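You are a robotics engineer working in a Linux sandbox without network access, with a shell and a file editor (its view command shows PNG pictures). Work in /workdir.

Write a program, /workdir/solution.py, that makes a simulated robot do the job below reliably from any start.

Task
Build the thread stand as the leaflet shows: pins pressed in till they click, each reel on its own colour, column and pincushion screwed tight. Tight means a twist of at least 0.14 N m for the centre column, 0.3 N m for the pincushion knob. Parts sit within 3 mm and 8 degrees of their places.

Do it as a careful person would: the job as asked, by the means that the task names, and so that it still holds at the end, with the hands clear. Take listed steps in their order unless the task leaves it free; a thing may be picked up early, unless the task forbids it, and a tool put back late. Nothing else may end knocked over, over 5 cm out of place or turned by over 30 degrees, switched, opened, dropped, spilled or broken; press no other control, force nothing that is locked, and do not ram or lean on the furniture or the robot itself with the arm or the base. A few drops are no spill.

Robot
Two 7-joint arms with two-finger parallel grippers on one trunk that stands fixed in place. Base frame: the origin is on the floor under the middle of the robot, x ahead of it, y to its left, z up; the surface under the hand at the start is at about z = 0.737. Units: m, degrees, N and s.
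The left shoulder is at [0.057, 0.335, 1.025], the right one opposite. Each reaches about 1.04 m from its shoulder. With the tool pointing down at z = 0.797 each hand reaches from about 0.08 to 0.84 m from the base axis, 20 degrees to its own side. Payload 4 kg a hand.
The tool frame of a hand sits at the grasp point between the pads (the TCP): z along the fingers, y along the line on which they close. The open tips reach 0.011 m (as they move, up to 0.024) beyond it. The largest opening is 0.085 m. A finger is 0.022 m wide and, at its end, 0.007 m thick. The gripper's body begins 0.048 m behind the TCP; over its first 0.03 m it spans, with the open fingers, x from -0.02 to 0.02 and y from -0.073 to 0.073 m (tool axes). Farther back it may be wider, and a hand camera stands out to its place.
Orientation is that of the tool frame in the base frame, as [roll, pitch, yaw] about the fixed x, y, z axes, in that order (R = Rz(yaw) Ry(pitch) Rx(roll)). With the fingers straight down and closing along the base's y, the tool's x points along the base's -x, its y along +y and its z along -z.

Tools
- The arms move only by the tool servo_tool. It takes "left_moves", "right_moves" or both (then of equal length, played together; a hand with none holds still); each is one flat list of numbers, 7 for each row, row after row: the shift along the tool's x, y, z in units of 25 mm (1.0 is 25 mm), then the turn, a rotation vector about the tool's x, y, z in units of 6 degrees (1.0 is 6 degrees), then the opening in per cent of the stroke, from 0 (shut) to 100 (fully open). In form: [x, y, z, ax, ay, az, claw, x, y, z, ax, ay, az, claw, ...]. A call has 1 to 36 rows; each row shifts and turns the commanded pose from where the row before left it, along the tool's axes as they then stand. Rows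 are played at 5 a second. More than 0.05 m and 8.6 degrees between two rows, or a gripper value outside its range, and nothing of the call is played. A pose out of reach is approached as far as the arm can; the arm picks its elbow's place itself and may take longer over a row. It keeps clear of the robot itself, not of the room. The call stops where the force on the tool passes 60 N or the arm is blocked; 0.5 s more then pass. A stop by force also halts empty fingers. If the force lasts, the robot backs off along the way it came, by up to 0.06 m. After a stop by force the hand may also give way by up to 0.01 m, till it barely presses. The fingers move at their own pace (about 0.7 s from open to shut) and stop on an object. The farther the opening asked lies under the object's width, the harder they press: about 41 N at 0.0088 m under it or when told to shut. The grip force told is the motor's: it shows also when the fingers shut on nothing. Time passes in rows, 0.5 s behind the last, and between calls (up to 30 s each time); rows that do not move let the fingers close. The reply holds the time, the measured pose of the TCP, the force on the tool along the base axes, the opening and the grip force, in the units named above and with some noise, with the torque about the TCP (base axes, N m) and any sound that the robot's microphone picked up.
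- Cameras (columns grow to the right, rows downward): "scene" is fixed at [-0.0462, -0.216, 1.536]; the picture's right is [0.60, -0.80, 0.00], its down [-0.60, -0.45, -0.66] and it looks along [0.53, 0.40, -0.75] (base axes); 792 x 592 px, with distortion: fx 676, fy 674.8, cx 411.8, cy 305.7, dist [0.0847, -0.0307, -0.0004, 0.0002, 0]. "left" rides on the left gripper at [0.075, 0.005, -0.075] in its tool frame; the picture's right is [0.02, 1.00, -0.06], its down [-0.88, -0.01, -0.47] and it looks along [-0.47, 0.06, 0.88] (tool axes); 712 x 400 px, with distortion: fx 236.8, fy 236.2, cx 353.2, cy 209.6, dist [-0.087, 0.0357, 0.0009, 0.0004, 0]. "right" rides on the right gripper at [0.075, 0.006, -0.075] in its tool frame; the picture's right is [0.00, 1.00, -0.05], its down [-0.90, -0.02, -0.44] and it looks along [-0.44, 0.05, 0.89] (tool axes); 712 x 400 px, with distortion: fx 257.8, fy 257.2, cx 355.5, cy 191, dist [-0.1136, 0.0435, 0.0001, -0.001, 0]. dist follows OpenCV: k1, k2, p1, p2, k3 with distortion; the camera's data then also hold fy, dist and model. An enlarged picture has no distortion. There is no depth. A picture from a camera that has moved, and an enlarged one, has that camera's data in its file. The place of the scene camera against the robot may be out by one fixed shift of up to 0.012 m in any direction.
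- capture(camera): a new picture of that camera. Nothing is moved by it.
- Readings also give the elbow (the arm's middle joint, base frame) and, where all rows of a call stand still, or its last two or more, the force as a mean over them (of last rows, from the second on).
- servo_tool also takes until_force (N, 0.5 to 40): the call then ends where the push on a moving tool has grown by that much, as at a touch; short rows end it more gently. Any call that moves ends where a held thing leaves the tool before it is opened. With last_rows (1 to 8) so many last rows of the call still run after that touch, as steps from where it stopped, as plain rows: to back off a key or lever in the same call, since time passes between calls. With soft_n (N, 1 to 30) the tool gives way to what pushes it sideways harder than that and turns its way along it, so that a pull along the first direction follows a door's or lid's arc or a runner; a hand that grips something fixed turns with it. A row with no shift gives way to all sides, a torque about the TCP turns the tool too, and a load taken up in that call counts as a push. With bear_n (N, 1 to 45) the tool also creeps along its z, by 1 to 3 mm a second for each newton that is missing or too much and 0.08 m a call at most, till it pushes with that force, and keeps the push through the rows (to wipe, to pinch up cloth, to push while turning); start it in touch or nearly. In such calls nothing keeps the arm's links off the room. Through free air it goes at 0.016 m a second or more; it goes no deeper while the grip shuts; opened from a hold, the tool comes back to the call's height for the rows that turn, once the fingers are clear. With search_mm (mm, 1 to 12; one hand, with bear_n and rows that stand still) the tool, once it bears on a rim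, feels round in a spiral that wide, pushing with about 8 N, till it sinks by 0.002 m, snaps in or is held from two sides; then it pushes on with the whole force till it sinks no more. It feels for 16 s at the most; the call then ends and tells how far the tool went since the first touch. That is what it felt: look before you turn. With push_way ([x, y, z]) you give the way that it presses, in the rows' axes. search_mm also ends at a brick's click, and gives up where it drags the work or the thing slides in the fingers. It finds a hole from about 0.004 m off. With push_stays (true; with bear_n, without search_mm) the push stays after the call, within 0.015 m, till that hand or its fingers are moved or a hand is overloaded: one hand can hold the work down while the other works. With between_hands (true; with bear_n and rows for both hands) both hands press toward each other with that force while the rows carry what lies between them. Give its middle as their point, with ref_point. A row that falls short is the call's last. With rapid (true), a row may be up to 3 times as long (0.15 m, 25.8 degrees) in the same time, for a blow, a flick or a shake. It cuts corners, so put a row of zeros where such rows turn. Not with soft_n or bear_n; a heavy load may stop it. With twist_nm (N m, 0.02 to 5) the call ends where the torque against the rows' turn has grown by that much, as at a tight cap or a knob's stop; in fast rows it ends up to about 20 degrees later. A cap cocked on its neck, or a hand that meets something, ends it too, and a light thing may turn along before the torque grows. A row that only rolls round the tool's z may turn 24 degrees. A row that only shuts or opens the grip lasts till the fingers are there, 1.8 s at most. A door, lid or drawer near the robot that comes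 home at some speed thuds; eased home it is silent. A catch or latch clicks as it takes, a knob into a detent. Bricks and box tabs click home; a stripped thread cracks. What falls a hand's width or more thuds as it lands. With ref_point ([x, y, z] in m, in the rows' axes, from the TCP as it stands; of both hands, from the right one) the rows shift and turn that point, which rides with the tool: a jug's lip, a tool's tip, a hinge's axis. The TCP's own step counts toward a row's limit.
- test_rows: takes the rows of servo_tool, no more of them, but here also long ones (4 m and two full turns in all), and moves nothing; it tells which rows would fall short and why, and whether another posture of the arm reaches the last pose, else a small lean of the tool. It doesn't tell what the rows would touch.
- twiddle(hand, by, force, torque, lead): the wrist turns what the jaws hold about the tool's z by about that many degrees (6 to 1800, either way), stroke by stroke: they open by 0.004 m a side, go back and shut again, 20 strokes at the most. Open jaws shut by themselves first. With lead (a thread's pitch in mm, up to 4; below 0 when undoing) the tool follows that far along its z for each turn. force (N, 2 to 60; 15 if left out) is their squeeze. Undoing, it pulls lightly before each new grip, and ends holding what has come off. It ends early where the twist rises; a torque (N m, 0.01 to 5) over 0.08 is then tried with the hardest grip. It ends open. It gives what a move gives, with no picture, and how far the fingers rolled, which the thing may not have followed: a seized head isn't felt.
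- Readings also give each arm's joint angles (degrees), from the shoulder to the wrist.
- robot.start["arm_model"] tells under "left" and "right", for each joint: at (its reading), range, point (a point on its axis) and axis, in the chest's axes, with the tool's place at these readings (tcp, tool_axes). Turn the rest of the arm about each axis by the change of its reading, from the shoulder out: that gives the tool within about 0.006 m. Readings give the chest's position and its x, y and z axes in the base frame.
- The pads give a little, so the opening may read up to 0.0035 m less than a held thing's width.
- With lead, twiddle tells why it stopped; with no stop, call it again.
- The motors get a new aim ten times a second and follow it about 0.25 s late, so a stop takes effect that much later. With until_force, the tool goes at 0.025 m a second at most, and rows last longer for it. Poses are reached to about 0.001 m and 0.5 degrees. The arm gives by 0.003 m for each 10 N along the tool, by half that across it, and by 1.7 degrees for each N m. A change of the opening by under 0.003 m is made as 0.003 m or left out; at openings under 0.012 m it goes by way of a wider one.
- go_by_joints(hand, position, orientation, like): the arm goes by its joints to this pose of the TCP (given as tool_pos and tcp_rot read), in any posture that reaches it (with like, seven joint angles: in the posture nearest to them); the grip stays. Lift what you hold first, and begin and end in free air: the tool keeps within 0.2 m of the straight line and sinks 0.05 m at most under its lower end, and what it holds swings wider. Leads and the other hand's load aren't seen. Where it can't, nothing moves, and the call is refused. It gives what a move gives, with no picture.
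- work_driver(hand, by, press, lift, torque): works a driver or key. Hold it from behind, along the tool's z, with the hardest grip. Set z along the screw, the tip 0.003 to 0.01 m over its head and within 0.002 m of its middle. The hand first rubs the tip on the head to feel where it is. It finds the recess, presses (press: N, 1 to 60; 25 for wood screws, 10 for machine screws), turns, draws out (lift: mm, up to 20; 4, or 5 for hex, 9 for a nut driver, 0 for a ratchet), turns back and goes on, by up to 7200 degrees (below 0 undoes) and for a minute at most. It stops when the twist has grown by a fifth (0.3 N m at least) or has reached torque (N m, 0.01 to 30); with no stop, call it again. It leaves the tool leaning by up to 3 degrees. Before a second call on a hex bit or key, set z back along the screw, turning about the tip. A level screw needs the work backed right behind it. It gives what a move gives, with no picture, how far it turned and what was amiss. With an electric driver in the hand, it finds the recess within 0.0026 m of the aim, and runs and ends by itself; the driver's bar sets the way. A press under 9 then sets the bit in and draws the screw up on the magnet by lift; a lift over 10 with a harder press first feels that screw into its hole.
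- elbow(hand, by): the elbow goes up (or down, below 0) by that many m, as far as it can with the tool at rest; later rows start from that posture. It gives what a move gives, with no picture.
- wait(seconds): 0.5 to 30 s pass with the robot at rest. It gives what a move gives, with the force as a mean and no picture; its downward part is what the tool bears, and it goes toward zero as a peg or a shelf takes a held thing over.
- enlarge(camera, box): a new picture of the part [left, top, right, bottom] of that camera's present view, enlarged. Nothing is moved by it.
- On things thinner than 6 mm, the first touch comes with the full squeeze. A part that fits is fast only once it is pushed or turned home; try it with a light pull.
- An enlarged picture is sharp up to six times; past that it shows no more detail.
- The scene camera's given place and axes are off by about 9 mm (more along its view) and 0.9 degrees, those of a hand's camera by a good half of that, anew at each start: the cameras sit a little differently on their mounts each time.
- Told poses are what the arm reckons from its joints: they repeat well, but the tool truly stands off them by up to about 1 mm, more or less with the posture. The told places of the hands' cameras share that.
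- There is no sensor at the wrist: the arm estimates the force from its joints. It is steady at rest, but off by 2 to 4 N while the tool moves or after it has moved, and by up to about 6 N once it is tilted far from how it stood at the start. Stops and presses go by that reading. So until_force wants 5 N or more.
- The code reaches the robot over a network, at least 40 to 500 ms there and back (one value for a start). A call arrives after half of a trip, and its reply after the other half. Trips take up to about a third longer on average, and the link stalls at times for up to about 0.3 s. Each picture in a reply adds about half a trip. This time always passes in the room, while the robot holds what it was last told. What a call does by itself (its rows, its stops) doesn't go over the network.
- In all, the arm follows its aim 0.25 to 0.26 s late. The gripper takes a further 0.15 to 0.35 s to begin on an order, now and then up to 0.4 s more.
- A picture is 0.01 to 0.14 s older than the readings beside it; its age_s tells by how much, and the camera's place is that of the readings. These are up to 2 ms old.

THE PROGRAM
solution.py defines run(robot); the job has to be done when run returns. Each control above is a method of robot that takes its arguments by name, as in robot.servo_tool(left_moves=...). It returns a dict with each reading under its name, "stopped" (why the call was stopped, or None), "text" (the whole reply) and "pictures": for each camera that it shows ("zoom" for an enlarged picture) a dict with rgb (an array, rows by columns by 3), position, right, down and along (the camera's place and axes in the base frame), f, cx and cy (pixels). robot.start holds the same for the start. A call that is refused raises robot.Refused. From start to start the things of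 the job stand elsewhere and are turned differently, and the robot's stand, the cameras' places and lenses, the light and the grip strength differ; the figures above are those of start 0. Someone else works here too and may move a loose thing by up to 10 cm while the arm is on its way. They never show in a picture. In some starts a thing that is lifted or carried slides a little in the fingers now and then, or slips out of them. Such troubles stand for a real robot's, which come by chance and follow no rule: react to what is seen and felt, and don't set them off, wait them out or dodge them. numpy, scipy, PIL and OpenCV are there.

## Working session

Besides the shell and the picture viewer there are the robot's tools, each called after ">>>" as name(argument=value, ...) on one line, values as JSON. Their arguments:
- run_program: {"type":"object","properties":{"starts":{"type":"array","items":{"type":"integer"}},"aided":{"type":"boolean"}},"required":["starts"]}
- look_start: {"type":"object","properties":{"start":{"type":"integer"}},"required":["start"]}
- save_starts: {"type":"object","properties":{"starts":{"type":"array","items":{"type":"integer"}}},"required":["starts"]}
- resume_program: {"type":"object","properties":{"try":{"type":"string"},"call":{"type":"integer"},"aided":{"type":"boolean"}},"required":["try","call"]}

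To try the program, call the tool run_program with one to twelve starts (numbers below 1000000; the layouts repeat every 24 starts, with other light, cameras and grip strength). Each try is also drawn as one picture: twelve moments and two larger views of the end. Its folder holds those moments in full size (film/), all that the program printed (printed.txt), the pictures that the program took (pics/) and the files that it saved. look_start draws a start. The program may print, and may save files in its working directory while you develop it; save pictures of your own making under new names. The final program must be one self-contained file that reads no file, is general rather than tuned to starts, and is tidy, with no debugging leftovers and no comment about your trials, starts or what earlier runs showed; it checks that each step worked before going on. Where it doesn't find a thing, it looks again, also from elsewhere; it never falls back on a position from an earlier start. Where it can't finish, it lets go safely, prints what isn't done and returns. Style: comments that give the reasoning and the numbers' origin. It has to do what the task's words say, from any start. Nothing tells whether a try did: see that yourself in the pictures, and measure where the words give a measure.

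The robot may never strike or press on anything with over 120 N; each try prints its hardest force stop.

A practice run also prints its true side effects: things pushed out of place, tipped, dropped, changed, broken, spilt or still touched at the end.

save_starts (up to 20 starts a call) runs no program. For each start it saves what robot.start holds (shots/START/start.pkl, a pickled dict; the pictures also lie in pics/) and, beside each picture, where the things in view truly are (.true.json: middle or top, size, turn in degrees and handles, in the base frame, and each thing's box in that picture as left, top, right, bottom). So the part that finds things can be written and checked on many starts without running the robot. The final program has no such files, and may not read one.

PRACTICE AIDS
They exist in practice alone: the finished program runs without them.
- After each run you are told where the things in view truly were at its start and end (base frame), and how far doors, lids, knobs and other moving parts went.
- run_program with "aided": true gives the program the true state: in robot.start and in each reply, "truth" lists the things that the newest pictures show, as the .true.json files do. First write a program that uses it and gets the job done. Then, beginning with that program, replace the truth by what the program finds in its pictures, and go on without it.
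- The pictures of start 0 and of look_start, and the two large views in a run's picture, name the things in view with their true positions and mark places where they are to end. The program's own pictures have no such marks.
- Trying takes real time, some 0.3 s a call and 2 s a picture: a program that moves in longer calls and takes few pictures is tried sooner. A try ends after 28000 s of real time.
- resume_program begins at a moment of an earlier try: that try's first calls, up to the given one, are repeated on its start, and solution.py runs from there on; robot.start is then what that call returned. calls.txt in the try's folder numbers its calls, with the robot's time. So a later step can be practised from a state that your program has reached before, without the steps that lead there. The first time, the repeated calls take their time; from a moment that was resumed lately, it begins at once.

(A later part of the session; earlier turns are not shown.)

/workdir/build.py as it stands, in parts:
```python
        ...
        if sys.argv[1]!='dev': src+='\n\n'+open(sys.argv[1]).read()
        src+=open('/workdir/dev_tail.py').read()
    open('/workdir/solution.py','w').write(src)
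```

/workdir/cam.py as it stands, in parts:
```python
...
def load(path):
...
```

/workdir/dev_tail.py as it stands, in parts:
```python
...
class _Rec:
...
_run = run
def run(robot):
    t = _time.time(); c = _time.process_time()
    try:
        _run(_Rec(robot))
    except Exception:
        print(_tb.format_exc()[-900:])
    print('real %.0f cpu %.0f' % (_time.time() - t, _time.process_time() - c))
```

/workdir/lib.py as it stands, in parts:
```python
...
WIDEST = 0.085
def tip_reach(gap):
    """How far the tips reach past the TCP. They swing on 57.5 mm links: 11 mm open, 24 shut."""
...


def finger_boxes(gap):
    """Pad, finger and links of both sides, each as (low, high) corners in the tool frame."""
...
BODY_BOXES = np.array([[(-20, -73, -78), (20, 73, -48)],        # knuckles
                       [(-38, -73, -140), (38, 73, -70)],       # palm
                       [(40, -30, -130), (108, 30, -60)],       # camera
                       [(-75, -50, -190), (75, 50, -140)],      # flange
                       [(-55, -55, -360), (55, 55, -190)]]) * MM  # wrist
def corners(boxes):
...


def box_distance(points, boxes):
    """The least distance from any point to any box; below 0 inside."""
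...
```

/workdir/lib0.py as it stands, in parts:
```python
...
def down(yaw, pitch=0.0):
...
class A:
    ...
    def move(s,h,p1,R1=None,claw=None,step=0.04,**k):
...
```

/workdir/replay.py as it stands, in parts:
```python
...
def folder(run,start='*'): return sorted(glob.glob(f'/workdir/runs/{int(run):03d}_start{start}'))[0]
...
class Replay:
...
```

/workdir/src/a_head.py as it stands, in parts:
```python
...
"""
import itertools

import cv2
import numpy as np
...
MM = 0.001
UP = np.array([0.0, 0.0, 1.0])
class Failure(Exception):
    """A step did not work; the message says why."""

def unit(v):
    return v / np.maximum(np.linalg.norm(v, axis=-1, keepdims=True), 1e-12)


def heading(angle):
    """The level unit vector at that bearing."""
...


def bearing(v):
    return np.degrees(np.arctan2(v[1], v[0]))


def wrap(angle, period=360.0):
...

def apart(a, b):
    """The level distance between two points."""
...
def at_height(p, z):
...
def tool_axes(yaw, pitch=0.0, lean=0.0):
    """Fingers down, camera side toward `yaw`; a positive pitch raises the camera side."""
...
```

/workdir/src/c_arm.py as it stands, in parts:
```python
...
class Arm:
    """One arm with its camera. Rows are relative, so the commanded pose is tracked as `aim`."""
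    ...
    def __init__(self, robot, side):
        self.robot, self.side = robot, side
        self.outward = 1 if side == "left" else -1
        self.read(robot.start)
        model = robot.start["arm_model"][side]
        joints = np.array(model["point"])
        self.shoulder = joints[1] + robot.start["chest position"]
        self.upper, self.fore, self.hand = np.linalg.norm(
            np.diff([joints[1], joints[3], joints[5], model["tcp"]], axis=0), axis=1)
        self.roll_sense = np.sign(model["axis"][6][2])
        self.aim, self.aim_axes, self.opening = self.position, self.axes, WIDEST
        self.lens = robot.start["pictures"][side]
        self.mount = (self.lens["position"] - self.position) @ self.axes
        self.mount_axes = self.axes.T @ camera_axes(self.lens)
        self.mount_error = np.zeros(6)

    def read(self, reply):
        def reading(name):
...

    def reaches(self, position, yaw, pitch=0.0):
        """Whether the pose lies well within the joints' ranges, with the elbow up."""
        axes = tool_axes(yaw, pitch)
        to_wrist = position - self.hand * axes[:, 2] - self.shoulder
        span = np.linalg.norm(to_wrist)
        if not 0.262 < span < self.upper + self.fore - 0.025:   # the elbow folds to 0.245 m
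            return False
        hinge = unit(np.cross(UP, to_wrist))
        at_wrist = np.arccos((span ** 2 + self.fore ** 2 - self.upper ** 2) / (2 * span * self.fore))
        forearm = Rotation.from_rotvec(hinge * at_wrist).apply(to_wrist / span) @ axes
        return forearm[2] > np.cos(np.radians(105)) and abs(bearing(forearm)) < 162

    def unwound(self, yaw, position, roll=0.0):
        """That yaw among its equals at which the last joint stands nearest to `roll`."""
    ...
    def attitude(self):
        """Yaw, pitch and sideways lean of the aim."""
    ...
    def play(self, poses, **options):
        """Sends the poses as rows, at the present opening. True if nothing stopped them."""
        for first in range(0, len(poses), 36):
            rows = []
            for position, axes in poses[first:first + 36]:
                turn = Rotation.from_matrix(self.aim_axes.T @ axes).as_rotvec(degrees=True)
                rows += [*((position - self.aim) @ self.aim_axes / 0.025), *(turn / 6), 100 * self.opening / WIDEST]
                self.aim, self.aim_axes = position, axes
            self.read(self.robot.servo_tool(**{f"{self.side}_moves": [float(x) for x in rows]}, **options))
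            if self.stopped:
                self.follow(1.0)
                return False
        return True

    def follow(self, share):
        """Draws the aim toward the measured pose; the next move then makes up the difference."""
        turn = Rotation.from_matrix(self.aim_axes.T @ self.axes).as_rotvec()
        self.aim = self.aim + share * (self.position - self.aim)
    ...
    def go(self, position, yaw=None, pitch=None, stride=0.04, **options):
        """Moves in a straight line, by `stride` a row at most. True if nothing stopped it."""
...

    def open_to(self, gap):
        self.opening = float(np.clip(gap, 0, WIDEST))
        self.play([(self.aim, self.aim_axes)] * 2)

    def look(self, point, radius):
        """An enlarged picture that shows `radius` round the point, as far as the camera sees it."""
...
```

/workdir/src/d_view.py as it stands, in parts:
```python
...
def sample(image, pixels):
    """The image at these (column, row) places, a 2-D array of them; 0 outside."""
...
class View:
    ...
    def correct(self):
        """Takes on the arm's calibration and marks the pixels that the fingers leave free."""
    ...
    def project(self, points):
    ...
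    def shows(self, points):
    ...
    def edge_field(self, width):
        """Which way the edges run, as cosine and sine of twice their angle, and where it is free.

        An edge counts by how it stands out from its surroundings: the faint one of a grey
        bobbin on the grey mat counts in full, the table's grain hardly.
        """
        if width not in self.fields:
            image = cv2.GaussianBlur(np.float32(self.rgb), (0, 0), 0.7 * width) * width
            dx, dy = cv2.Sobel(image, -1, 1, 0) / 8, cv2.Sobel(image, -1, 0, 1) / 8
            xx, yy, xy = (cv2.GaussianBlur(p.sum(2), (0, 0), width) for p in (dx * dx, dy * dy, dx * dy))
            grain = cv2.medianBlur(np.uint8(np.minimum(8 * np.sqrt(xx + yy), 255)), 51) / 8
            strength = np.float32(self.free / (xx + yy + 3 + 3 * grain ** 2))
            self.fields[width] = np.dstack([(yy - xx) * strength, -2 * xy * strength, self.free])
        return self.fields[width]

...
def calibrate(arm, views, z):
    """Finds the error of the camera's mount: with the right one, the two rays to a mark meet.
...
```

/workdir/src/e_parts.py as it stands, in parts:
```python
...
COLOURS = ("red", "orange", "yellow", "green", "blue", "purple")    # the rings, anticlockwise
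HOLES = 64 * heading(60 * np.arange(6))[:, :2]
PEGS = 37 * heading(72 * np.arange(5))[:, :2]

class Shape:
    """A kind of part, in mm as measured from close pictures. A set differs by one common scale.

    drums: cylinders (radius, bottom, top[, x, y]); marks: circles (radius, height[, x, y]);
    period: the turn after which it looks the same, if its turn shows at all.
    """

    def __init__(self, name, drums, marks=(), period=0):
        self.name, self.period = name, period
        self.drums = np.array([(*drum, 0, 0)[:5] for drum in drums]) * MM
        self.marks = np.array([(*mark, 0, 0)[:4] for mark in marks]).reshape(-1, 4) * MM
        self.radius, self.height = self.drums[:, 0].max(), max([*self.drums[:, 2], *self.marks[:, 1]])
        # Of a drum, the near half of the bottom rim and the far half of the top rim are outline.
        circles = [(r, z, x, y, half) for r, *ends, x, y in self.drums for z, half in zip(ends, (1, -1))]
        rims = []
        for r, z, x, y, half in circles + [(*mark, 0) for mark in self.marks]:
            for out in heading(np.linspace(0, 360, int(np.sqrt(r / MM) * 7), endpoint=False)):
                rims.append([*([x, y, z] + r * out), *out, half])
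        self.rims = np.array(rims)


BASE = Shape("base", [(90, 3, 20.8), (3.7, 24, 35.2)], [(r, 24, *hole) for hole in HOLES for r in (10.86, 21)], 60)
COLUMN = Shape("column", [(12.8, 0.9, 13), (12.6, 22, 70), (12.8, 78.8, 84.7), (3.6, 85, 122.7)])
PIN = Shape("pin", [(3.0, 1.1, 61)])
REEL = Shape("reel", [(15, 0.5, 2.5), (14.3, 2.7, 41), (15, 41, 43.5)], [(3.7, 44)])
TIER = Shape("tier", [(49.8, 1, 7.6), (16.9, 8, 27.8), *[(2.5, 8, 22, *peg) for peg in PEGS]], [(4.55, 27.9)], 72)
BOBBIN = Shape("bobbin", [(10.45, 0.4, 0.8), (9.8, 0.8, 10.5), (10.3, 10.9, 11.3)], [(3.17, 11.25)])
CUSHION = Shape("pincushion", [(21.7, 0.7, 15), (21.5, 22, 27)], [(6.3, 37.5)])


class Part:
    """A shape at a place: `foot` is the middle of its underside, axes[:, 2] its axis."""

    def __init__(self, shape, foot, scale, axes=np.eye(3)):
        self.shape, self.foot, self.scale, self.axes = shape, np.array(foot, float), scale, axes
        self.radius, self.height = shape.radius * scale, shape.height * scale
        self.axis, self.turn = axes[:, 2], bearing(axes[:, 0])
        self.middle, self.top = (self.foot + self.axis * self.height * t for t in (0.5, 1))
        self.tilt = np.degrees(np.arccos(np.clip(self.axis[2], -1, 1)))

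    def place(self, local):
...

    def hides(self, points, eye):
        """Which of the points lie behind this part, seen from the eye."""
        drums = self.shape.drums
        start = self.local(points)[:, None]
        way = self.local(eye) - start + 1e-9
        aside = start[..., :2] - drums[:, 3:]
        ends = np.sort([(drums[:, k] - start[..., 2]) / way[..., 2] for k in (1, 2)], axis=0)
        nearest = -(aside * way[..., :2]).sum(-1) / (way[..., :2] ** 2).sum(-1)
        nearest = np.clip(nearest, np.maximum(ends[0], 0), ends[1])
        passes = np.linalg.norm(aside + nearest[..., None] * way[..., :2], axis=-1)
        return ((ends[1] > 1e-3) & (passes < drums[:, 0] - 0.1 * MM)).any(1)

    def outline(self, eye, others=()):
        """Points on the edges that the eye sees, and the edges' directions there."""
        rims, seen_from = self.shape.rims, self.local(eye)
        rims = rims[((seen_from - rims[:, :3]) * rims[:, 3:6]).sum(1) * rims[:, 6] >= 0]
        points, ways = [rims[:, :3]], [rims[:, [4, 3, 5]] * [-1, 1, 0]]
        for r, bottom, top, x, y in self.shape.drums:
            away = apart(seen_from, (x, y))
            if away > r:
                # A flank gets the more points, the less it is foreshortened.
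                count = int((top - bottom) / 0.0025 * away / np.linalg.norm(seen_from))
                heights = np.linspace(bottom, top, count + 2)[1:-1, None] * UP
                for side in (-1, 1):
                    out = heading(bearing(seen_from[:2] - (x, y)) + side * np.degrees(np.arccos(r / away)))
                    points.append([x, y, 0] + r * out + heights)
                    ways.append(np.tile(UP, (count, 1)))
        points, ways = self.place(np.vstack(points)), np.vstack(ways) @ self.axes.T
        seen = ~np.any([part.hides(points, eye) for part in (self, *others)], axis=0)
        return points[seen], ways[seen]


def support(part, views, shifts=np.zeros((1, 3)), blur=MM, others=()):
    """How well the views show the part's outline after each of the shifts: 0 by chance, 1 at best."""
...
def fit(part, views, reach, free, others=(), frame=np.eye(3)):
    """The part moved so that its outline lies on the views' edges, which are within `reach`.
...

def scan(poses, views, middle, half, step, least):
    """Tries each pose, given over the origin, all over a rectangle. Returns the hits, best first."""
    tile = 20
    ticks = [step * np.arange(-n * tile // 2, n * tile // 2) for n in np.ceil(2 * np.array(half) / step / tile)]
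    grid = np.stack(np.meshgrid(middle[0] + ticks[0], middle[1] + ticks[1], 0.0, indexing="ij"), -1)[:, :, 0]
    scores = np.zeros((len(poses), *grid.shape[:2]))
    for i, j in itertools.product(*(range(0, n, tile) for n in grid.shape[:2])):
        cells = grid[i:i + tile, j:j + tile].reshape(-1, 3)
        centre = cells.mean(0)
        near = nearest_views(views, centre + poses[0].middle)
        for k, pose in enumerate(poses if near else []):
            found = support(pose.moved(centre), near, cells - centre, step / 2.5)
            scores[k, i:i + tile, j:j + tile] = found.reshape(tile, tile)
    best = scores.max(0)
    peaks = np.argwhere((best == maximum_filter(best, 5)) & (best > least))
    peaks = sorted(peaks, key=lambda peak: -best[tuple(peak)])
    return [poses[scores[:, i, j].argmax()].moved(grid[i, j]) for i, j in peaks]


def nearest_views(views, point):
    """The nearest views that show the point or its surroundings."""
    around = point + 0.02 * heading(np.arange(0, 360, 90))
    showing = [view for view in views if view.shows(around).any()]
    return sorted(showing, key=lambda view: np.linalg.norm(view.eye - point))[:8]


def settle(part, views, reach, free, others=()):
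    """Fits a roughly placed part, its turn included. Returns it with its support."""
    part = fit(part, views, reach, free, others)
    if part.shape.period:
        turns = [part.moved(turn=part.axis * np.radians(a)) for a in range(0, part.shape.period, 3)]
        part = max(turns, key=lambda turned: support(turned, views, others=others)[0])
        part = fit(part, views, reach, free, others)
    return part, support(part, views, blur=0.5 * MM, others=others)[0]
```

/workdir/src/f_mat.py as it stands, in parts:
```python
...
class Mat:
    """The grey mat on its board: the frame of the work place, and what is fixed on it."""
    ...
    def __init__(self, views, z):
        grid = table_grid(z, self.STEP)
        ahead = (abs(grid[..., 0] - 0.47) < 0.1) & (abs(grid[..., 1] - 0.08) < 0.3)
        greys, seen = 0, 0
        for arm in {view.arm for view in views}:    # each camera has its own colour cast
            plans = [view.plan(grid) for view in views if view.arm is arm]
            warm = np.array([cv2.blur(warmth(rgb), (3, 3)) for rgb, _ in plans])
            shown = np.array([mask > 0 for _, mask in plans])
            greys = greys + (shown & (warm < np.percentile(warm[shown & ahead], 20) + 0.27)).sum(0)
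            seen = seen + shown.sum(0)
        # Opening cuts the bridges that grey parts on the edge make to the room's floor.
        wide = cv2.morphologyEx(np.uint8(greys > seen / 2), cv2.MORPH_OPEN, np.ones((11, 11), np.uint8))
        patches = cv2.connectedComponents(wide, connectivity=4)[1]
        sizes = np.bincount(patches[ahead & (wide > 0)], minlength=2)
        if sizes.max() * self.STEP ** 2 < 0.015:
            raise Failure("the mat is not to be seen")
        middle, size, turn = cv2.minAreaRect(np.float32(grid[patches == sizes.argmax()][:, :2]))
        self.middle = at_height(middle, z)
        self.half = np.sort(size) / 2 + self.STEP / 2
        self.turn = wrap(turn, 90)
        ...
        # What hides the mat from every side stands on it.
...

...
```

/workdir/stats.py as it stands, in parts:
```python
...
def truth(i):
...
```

View /workdir/v/m.png

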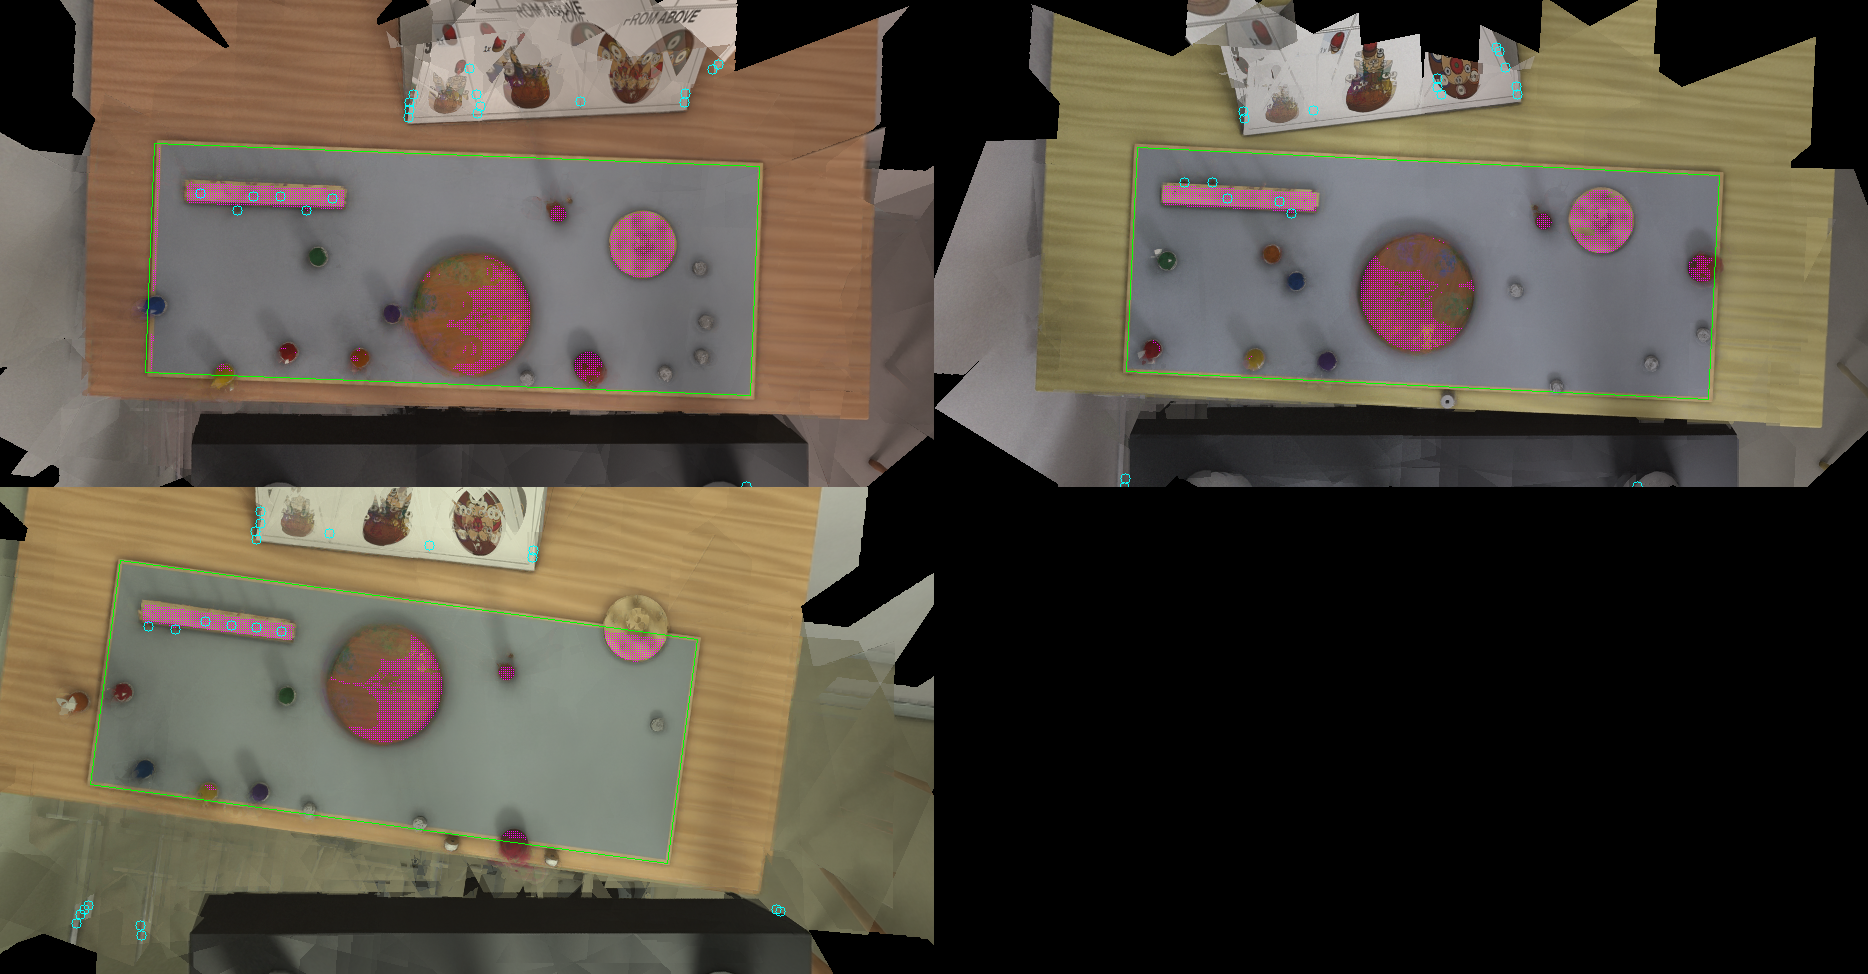

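```bash
cd /workdir && python3 - <<'EOF'
s=open('/workdir/src/e_parts.py').read()
a=s.index('class Shape'); b=s.index('    def hides')
s=s[:a]+'''class Shape:
    """A kind of part, in mm as measured from close pictures. A set differs by one common scale.

    drums: cylinders (radius, bottom, top[, x, y]); marks: circles (radius, height[, x, y]);
    period: the turn after which it looks the same, if its turn shows at all;
    tips, waist: over its foot, where the finger tips end and where the pads bear;
    mouth: how far over its seat it first meets the hole, pin or stud;
    sure: the support from which an outline is taken for this part.
    """

    def __init__(self, name, drums, marks=(), period=0, tips=0, waist=0, mouth=0, sure=0.45, reversible=False):
        self.name, self.period, self.sure, self.reversible = name, period, sure, reversible
        self.tips, self.waist, self.mouth = tips * MM, waist * MM, mouth * MM
        self.drums = np.array([(*drum, 0, 0)[:5] for drum in drums]) * MM
        self.marks = np.array([(*mark, 0, 0)[:4] for mark in marks]).reshape(-1, 4) * MM
        self.radius, self.height = self.drums[:, 0].max(), max([*self.drums[:, 2], *self.marks[:, 1]])
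        # Rows of `rims`: a point, the way outward there, and -1 on a bottom rim, 1 on a top rim.
        circles = [(r, z, x, y, end) for r, *ends, x, y in self.drums for z, end in zip(ends, (-1, 1))]
        self.rims = np.array([[*([x, y, z] + r * out), *out, end]
                              for r, z, x, y, end in circles + [(*mark, 0) for mark in self.marks]
                              for out in spokes(np.sqrt(r / MM) * 7)])
        skin = []
        for r, bottom, top, x, y in self.drums:
            skin += [[x, y, z] + r * spokes(6 + r / MM) for z in np.arange(top, bottom, -0.007)]
            skin += [[x, y, top] + inner * spokes(6 + inner / MM) for inner in np.arange(0, r, 0.008)]
        self.skin = np.vstack(skin)


DISC = Shape("disc", [(90, 3, 20.8)])
BASE = Shape("base", [(90, 3, 20.8), (3.7, 24, 35.2)],
             [(r, 24, *hole) for hole in HOLES for r in (10.86, 21)], period=60, sure=0.4)
COLUMN = Shape("column", [(12.8, 0.9, 13), (12.6, 22, 70), (12.8, 78.8, 84.7), (3.6, 85, 122.7)],
               tips=60, waist=64, mouth=12, sure=0.42)
PIN = Shape("pin", [(3.0, 1.1, 61)], tips=35, waist=45, mouth=12, sure=0.3, reversible=True)
REEL = Shape("reel", [(15, 0.5, 2.5), (14.3, 2.7, 41), (15, 41, 43.5)], [(3.7, 0), (3.7, 44)],
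             tips=20, waist=31, mouth=50, sure=0.55, reversible=True)
TIER = Shape("tier", [(49.8, 1, 7.6), (16.9, 8, 27.8), *[(2.5, 8, 22, *peg) for peg in PEGS]], [(4.55, 27.9)],
             period=72, tips=15, waist=22, mouth=39, sure=0.35)
BOBBIN = Shape("bobbin", [(10.45, 0.4, 0.8), (9.8, 0.8, 10.5), (10.3, 10.9, 11.3)], [(3.17, 0), (3.17, 11.35)],
               tips=2.2, waist=8, mouth=14.5, sure=0.48, reversible=True)
CUSHION = Shape("pincushion", [(21.7, 0.7, 15), (21.5, 22, 27)], [(6.3, 37.5)],
                tips=4, waist=13, mouth=11, sure=0.5)


class Part:
    """A shape at a place: `foot` is the middle of its underside, axes[:, 2] its axis."""

    def __init__(self, shape, foot, scale, axes=np.eye(3), colour=None):
        self.shape, self.foot, self.scale, self.axes = shape, np.array(foot, float), scale, axes
        self.colour, self.name = colour, f"{colour or ''} {shape.name}".strip()
        self.radius, self.height = shape.radius * scale, shape.height * scale
        self.axis, self.turn = axes[:, 2], bearing(axes[:, 0])
        self.middle = self.foot + self.axis * self.height / 2
        self.tilt = np.degrees(np.arccos(np.clip(self.axis[2], -1, 1)))

    @property
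    def width(self):
        """Its width where the pads bear."""
        return 2 * self.scale * max(r for r, _, top, *_ in self.shape.drums if top > self.shape.waist)

    @property
    def skin(self):
        return self.place(self.shape.skin)

    def place(self, local):
        return self.foot + self.scale * np.asarray(local) @ self.axes.T

    def local(self, points):
        return (points - self.foot) @ self.axes / self.scale

    def moved(self, shift=0.0, turn=(0, 0, 0), grow=0.0):
        """The part shifted, and turned about its foot by a rotation vector in radians."""
        axes = Rotation.from_rotvec(turn).as_matrix() @ self.axes
        return Part(self.shape, self.foot + shift, self.scale * (1 + grow), axes, self.colour)

    def carried(self, origin, axes, new_origin, new_axes):
        """The part after riding along with a frame."""
        turn = new_axes @ axes.T
        return Part(self.shape, new_origin + turn @ (self.foot - origin), self.scale, turn @ self.axes, self.colour)

    def reversed(self):
        """The same body, with its other end taken for the foot."""
        return Part(self.shape, 2 * self.middle - self.foot, self.scale, self.axes * [1, -1, -1], self.colour)

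    def overlaps(self, other):
        """Whether the other part's core runs through this one."""
        core = self.local(other.place(np.outer([0.3, 0.5, 0.7], UP) * other.shape.height))[:, None]
        drums = self.shape.drums
        beside = np.linalg.norm(core[..., :2] - drums[:, 3:], axis=-1) - drums[:, 0]
        beyond = np.maximum(drums[:, 1] - core[..., 2], core[..., 2] - drums[:, 2])
        return ((beside < 0.7 * other.radius) & (beyond < 0.5 * min(other.radius, other.height / 2))).any()

'''+s[b:]
s=s.replace('''        rims = rims[((seen_from - rims[:, :3]) * rims[:, 3:6]).sum(1) * rims[:, 6] >= 0]
''','''        # A rim is outline where only one of the two faces that meet in it is turned to the eye.
        sight = seen_from - rims[:, :3]
        rims = rims[(sight * rims[:, 3:6]).sum(1) * sight[:, 2] * rims[:, 6] <= 0]
''').replace('''np.linalg.norm(seen_from))
''','''np.linalg.norm(seen_from - top * UP))
''')
a=s.index('def scan'); b=s.index('def nearest_views')
s=s[:a]+'''def scan(poses, views, grid, least):
    """Tries each pose, given over the origin, at each point of the grid. Returns the hits, best first."""
    tile, step = 20, apart(grid[0, 0], grid[0, 1])
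    scores = np.zeros((len(poses), *grid.shape[:2]), np.float32)
    for i, j in itertools.product(*(range(0, n, tile) for n in grid.shape[:2])):
        # Within a tile the part is seen from much the same side, so one outline serves.
        cells = grid[i:i + tile, j:j + tile]
        centre = cells.mean((0, 1))
        near = nearest_views(views, centre + poses[0].middle)
        for k, pose in enumerate(poses if near else []):
            found = support(pose.moved(centre), near, cells.reshape(-1, 3) - centre, step / 2.5)
            scores[k, i:i + tile, j:j + tile] = found.reshape(cells.shape[:2])
    best = scores.max(0)
    peaks = np.argwhere((best == maximum_filter(best, 5)) & (best > least))
    peaks = sorted(peaks, key=lambda peak: -best[tuple(peak)])
    return [poses[scores[:, i, j].argmax()].moved(grid[i, j]) for i, j in peaks]


'''+s[b:]
s=s.replace('''    part = fit(part, views, reach, free, others)
    if part.shape.period:''','''    if not views:
        return part, 0.0
    part = fit(part, views, reach, free, others)
    if part.shape.period:''').replace('''        turns = [part.moved(turn=part.axis * np.radians(a)) for a in range(0, part.shape.period, 3)]
''','''        half = part.shape.period // 2
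        turns = [part.moved(turn=part.axis * np.radians(angle)) for angle in range(-half, half, 3)]
''')
open('/workdir/src/e_parts.py','w').write(s)

s=open('/workdir/src/a_head.py').read()
s=s.replace('''def bearing(v):''','''def spokes(count):
    return heading(np.linspace(0, 360, int(count), endpoint=False))


def bearing(v):''').replace('import itertools\n','import itertools\nfrom collections import namedtuple\n')
open('/workdir/src/a_head.py','w').write(s)

s=open('/workdir/src/d_view.py').read()
s=s.replace("xx + yy + 3 + 3 * grain ** 2","xx + yy + 3 + 2 * grain ** 2")
open('/workdir/src/d_view.py','w').write(s)

s=open('/workdir/src/f_mat.py').read()
a=s.index('        middle, size, turn = cv2'); 
s=s[:a]+'''        contours = cv2.findContours(np.uint8(patches == sizes.argmax()), cv2.RETR_EXTERNAL, cv2.CHAIN_APPROX_NONE)[0]
        border = grid[contours[0][:, 0, 1], contours[0][:, 0, 0]]
        middle, size, turn = cv2.minAreaRect(np.float32(border[:, :2]))

        def misfit(rectangle):
            self.middle, self.half, self.turn = at_height(rectangle, z), rectangle[2:4], rectangle[4]
            self.axes = Rotation.from_euler("z", self.turn, degrees=True).as_matrix()
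            return self.outside(border) + self.STEP / 2

        misfit(least_squares(misfit, [*middle, *np.sort(size) / 2, wrap(turn, 90)], loss="cauchy", f_scale=0.003).x)
        # What hides the mat from every side stands on it.
        self.covered = grid[(self.outside(grid) < -0.006) & (seen >= 2) & (greys == 0)]

    def point(self, back, left, up=0.0):
        return self.middle + np.stack(np.broadcast_arrays(back, left, up), -1) @ self.axes.T

    def outside(self, points):
        """How far the points lie outside the grey."""
        return (abs(((points - self.middle) @ self.axes)[..., :2]) - self.half).max(-1)

    def ground(self, step):
        """A grid of points on the mat and on the table round it, short of the leaflet."""
        deep, long = self.half
        grid = self.point(np.arange(-deep - 0.06, deep + 0.03, step)[:, None], np.arange(-long - 0.17, long + 0.17, step))
        grid[self.outside(grid) > self.MARGIN + 0.003, 2] -= self.THICK
        return grid

    def surroundings(self):
        """Points to keep away from: the leaflet, which leans back behind the mat, and the wall on the left."""
        deep, long = self.half
        up = np.arange(0, 0.6, 0.025)[:, None]
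        leaflet = self.point(deep + 0.03 + 0.35 * up[:13], np.arange(-0.38, 0.38, 0.025), up[:13])
        wall = self.point(np.arange(-0.4, 0.5, 0.025), long + 0.18, up)
        return np.vstack([leaflet.reshape(-1, 3), wall.reshape(-1, 3)])


'''
open('/workdir/src/f_mat.py','w').write(s)

s=open('/workdir/src/c_arm.py').read()
s=s.replace('''        self.mount_error = np.zeros(6)
''','''        self.mount_error = np.zeros(6)
        self.load = None    # the part in the fingers, in the tool's frame
''').replace("0.262 <","0.257 <")
s=s.replace('''    def reaches(self''','''    @property
    def held(self):
        return self.load.carried(0, np.eye(3), self.position, self.axes)

    def hold(self, part):
        self.load = part.carried(self.position, self.axes, 0, np.eye(3))

    def reaches(self''')
s=s.replace('''            if self.stopped:
                self.follow(1.0)
                return False
        return True
''','''            if self.stopped:
                self.follow(1.0)
                break
        if self.load and self.gap < self.load.width - 4 * MM:   # the pads give by 3.5 mm at most
            name, self.load = self.load.name, None
            raise Lost(f"the {name} slipped out of the fingers")
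        return not self.stopped
''')
s=s.replace('''    def open_to(self, gap):''','''    def move(self, position, yaw=None, pitch=None, stride=0.04):
        """A move through free air."""
        if not self.go(position, yaw, pitch, stride):
            raise Failure(self.stopped)

    def untangle(self):
        """Close by the shoulder, joints 1 and 3 wind up against each other; this unwinds them."""
        if max(abs(self.joints[[0, 2, 4]])) > 95 or self.elbow[2] < self.shoulder[2] + 0.1:
            self.move(self.aim + 0.1 * UP)     # go_by_joints may sink by 0.05 m
            roll = self.roll_sense * (self.attitude()[0] - bearing(self.aim - self.shoulder))
            self.read(self.robot.go_by_joints(
                hand=self.side, position=self.position.tolist(), like=[0, 25, 0, 90, 0, 65, float(roll)],
                orientation=Rotation.from_matrix(self.axes).as_euler("xyz", degrees=True).tolist()))
            self.follow(1.0)

    def open_to(self, gap):''')
open('/workdir/src/c_arm.py','w').write(s)
s=open('/workdir/src/a_head.py').read()
s=s.replace('''def unit(v):''','''class Lost(Failure):
    """A part is not where it was thought to be."""


def unit(v):''')
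open('/workdir/src/a_head.py','w').write(s)
EOF
cat > src/g_bench.py <<'EOF'
# ---------------------------------------------------------------- the bench: what is where

RING_HUES = np.array([355, 20, 48, 120, 210, 268])
KIT = {TIER: 1, CUSHION: 1, COLUMN: 1, REEL: 6, BOBBIN: 5, PIN: 6}     # big ones first: they explain more edges


def hue(points, views, screens):
    """The hue of a surface, from those of its points that the views show."""
    seen = [np.zeros((1, 3))]
    for view in views:
        free = view.shows(points) & ~np.any([part.hides(points, view.eye) for part in screens], axis=0)
        seen.append(sample(view.smooth, view.project(points)[None])[0][free])
    return float(cv2.cvtColor(np.float32([[np.median(np.vstack(seen), 0)]]), cv2.COLOR_RGB2HSV)[0, 0, 0])


def fallen_poses(shape, scale):
    """The part on its side in every direction, and leaning as a flat one does on the mat's edge."""
    leans = [(90, way) for way in np.arange(0, 180 if shape.reversible else 360, 8 if shape.height > 0.05 else 20)]
    if shape.height < 2 * shape.radius:
        leans += [(np.degrees(np.arcsin(Mat.THICK / 1.6 / shape.radius)), way) for way in range(0, 360, 45)]
    poses = [Part(shape, np.zeros(3), scale).moved(turn=heading(way + 90) * np.radians(tilt)) for tilt, way in leans]
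    return [pose.moved(-at_height(pose.middle, pose.skin[:, 2].min())) for pose in poses]


class Bench:
    """Knows where everything stands, and moves the hands about without touching it."""

    def __init__(self, robot):
        self.arms = [Arm(robot, "left"), Arm(robot, "right")]
        self.mat = self.base = self.hues = None
        self.loose, self.built = [], []
        self.fixtures = np.zeros((0, 3))

    def first_look(self):
        """Finds the mat from high up, calibrates the cameras over it and takes stock."""
        z, views = 0.747, []        # the told height of the table, and the mat on it
        for yaw, pitch in ((-155, 15), (-90, -15)):
            for arm in self.arms:
                arm.move(np.array([0.44, 0.31 * arm.outward, z + 0.31]), yaw * arm.outward, pitch)
            views += [arm.look(arm.position + 0.3 * arm.axes[:, 2], 0.3) for arm in self.arms]
        self.mat = Mat(views, z)
        views = self.survey()
        for arm in 2 * self.arms:   # more marks match the second time
            calibrate(arm, [view for view in views if view.arm is arm], z)
        self.find_base(views)
        self.mat = Mat(views, self.base.foot[2])
        self.find_loose(views)
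        # What covers the mat and is no part is the pins' rack or the like, 18 mm high.
        covered = self.mat.covered
        for part in [self.base, *self.loose]:
            if part.shape is not PIN:
                covered = covered[np.linalg.norm((covered - part.middle)[:, :2], axis=1) > part.radius + 0.01]
        self.fixtures = np.vstack([covered + height * UP for height in (0.006, 0.018)])

    def take_stock(self):
        views = self.survey()
        self.find_base(views)
        self.find_loose(views)

    def survey(self):
        """Each camera looks over its half of the mat from four sides, at various pitches."""
        views = []
        for arm in self.arms:
            self.make_way(arm)
            lefts = [0.40, 0.24, 0.08]
            for yaw, back, pitches in ((-180, -0.05, (10, 0, 15)), (-90, 0, (-10, 15, 0)),
                                       (0, 0.02, (0, 15, -5)), (90, 0, (15, 0, -10))):
                for left, pitch in zip(lefts, pitches):
                    position = self.mat.point(back, left * arm.outward, 0.215)
                    ahead = bearing(position - arm.shoulder)
                    turn = ahead + np.clip(self.mat.turn + yaw * arm.outward - ahead, -150, 150)
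                    if arm.reaches(position, turn, pitch):
                        self.travel(arm, position, turn, pitch, WIDEST)
                        views.append(arm.look(arm.position + arm.axes @ [0.03, 0, 0.21], 0.16))
                lefts.reverse()
        return views

    def find_base(self, views):
        """Finds the big disc with six rings, and which ring is the red one."""
        sizes = [self.base.scale] if self.base else (0.94, 1.0)
        discs = [Part(DISC, [0, 0, z], size) for size in sizes for z in ([0] if self.base else (-0.007, 0.007))]
        free = (9, 9, 1, 0, 0, 3, 0) if self.base else (9, 9, 9, 0, 0, 3, 5)
        found = [settle(Part(BASE, disc.foot, disc.scale), nearest_views(views, disc.middle), 0.008, free)
                 for disc in scan(discs, views, self.mat.ground(0.006), 0.15)[:3]]
        base, score = max(found, key=lambda hit: hit[1], default=(None, 0))
        if score < 0.25:
            raise Failure("the base is not to be seen")
        standing = [part.moved(base.foot - self.base.foot) for part in self.built]
        hues = [hue(base.place(([*hole, 24] + 18 * spokes(24)) * MM), views, [base, *standing]) for hole in HOLES]
        red = min(range(6), key=lambda k: abs(wrap(np.roll(hues, -k) - RING_HUES)).sum())
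        if self.hues is None:
            self.hues = np.roll(hues, -red)
        self.shift_stand(base.moved(turn=UP * np.radians(60 * red)))

    def shift_stand(self, base):
        self.built = [part.carried(self.base.foot, self.base.axes, base.foot, base.axes) for part in self.built]
        self.base = base

    def find_loose(self, views):
        """Finds the parts that are still to go on: first upright ones, then fallen ones if any are missing."""
        self.loose = []
        for shape in KIT:
            self.collect([Part(shape, np.zeros(3), self.base.scale)], views)
        for shape in KIT:
            self.collect(fallen_poses(shape, self.base.scale), views)
        reels = [part for part in self.loose if part.shape is REEL]
        thread = np.vstack([14.5 * spokes(16) + z * UP for z in (14, 22, 30)]) * MM
        hues = np.array([hue(reel.place(thread), views, [self.base, *self.built, *self.loose]) for reel in reels])
        for k, colour in zip(*linear_sum_assignment(wrap(hues[:, None] - self.hues) ** 2)):
            self.replace(reels[k], Part(REEL, reels[k].foot, reels[k].scale, reels[k].axes, COLOURS[colour]))

    def collect(self, poses, views):
        """Adds the likeliest parts in one of these poses to the stock, as many as are missing."""
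        shape = poses[0].shape
        missing = KIT[shape] - sum(part.shape is shape for part in self.built + self.loose)
        if not missing:
            return
        ground = self.mat.ground(np.clip(shape.radius / 6, 0.002, 0.005))
        on_base = np.linalg.norm((ground - self.base.foot)[..., :2], axis=-1) < self.base.radius
        ground[on_base, 2] = self.base.place(24 * MM * UP)[2]
        known = [self.base, *self.built, *self.loose]
        hits = [hit for hit in scan(poses, views, ground, 0.6 * shape.sure) if not any(p.overlaps(hit) for p in known)]
        found = [settle(hit, nearest_views(views, hit.middle), 0.003, (3, 3, 3, 3, 3, 3, 0), self.near(hit))
                 for hit in hits[:missing + 12]]
        for part, score in sorted(found, key=lambda hit: -hit[1]):
            log("collect", part, score)
            if missing and score > shape.sure and not any(other.overlaps(part) for other in self.loose):
                self.loose.append(part)
                missing -= 1

    def replace(self, old, new):
        self.loose = [part for part in self.loose if part is not old] + ([new] if new else [])

    def near(self, part, but=None):
        """The other parts that may hide this one or be in the hand's way."""
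        return [other for other in [self.base, *self.built, *self.loose]
                if other not in (part, but) and apart(other.middle, part.middle) < 0.12 + other.radius]

    def obstacles(self, but=None):
        parts = [part for part in [self.base, *self.built, *self.loose] if part not in (None, but)]
        return np.vstack([self.fixtures, *(part.skin for part in parts)])

    def travel(self, arm, position, yaw, pitch=0.0, opening=None):
        """Goes up, across and down to the pose, no higher than is needed to clear everything."""
        if not arm.load:
            arm.untangle()
        before, after = arm.attitude()[:2], np.array([arm.unwound(yaw, position), pitch])
        boxes = [*finger_boxes(arm.gap), *finger_boxes(opening or arm.gap), *BODY_BOXES]
        if arm.load:
            boxes.append([arm.load.skin.min(0), arm.load.skin.max(0)])
        obstacles, z = self.obstacles(), max(arm.aim[2], position[2])
        for t in np.linspace(0, 1, 3 + int(apart(arm.aim, position) / 0.02 + abs(after - before).max() / 12)):
            axes, at = tool_axes(*(before + t * (after - before))), arm.aim + t * (position - arm.aim)
            z = max(z, self.mat.middle[2] + 0.02 - (corners(np.array(boxes)) @ axes[2]).min())
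            close = obstacles[np.linalg.norm((obstacles - at)[:, :2], axis=1) < 0.15 + 0.3 * apart(axes[:, 2], UP)]
            while box_distance((close - at_height(at, z)) @ axes, boxes) < 0.015:
                z += 0.01
        if z > arm.aim[2] + MM:
            arm.move(at_height(arm.aim, z), stride=0.025)
        arm.opening = opening or arm.opening
        arm.move(at_height(position, z), yaw, pitch)
        if z > position[2] + MM:
            arm.move(position, stride=0.025)

    def park_place(self, arm):
        return np.array([0.44, arm.outward * max(0.335, 0.36 + arm.outward * self.mat.middle[1]),
                         self.mat.middle[2] + 0.28])

    def park(self, arm):
        if np.linalg.norm(arm.aim - self.park_place(arm)) > 0.02:
            self.travel(arm, self.park_place(arm), 0.0)

    def make_way(self, arm):
        self.park(self.other(arm))

    def other(self, arm):
        return self.arms[arm is self.arms[0]]

    def can_go(self, arm, position, yaw, pitch):
        """Whether the arm can work at that pose, and over it, while the other one is parked."""
        wrist = position - arm.hand * tool_axes(yaw, pitch)[:, 2]
        return (min(apart(at, self.park_place(self.other(arm))) for at in (position, wrist)) > 0.26
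                and all(arm.reaches(position + lift * UP, yaw, pitch) for lift in (0, 0.12)))


EOF
cat > src/h_job.py <<'EOF'
# ---------------------------------------------------------------- the assembly

# `upright` is the hand's pitch at which the part, so gripped, stands upright.
Grip = namedtuple("Grip", "cost part arm position yaw pitch upright")
PLAY = 0.005    # between the open pads and the part, each side


def room(obstacles, position, yaw, pitch, gap):
    """How far the hand stays from the obstacles at that pose."""
    close = obstacles[np.linalg.norm(obstacles - position, axis=1) < (0.4 if pitch else 0.2)]
    return box_distance((close - position) @ tool_axes(yaw, pitch), [*finger_boxes(gap), *BODY_BOXES])


def slanted_position(part, yaw, pitch, lowest):
    """The TCP for slanted pads that bear on the part's waist, their low corner at height `lowest`."""
    waist = part.place(part.shape.waist * UP)
    rise, slant, side = waist[2] - lowest, np.radians(abs(pitch)), -np.sign(pitch)
    # The level line through the waist crosses the 22 mm wide pad between these two marks.
    ends = rise * np.tan(slant), max(-rise / np.tan(slant), rise * np.tan(slant) - 0.022 / np.cos(slant))
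    corner = at_height(waist - side * heading(yaw) * np.mean(ends), lowest)
    return corner - tool_axes(yaw, pitch) @ [side * 0.011, 0, tip_reach(part.width)]


def ways_to_grip(part):
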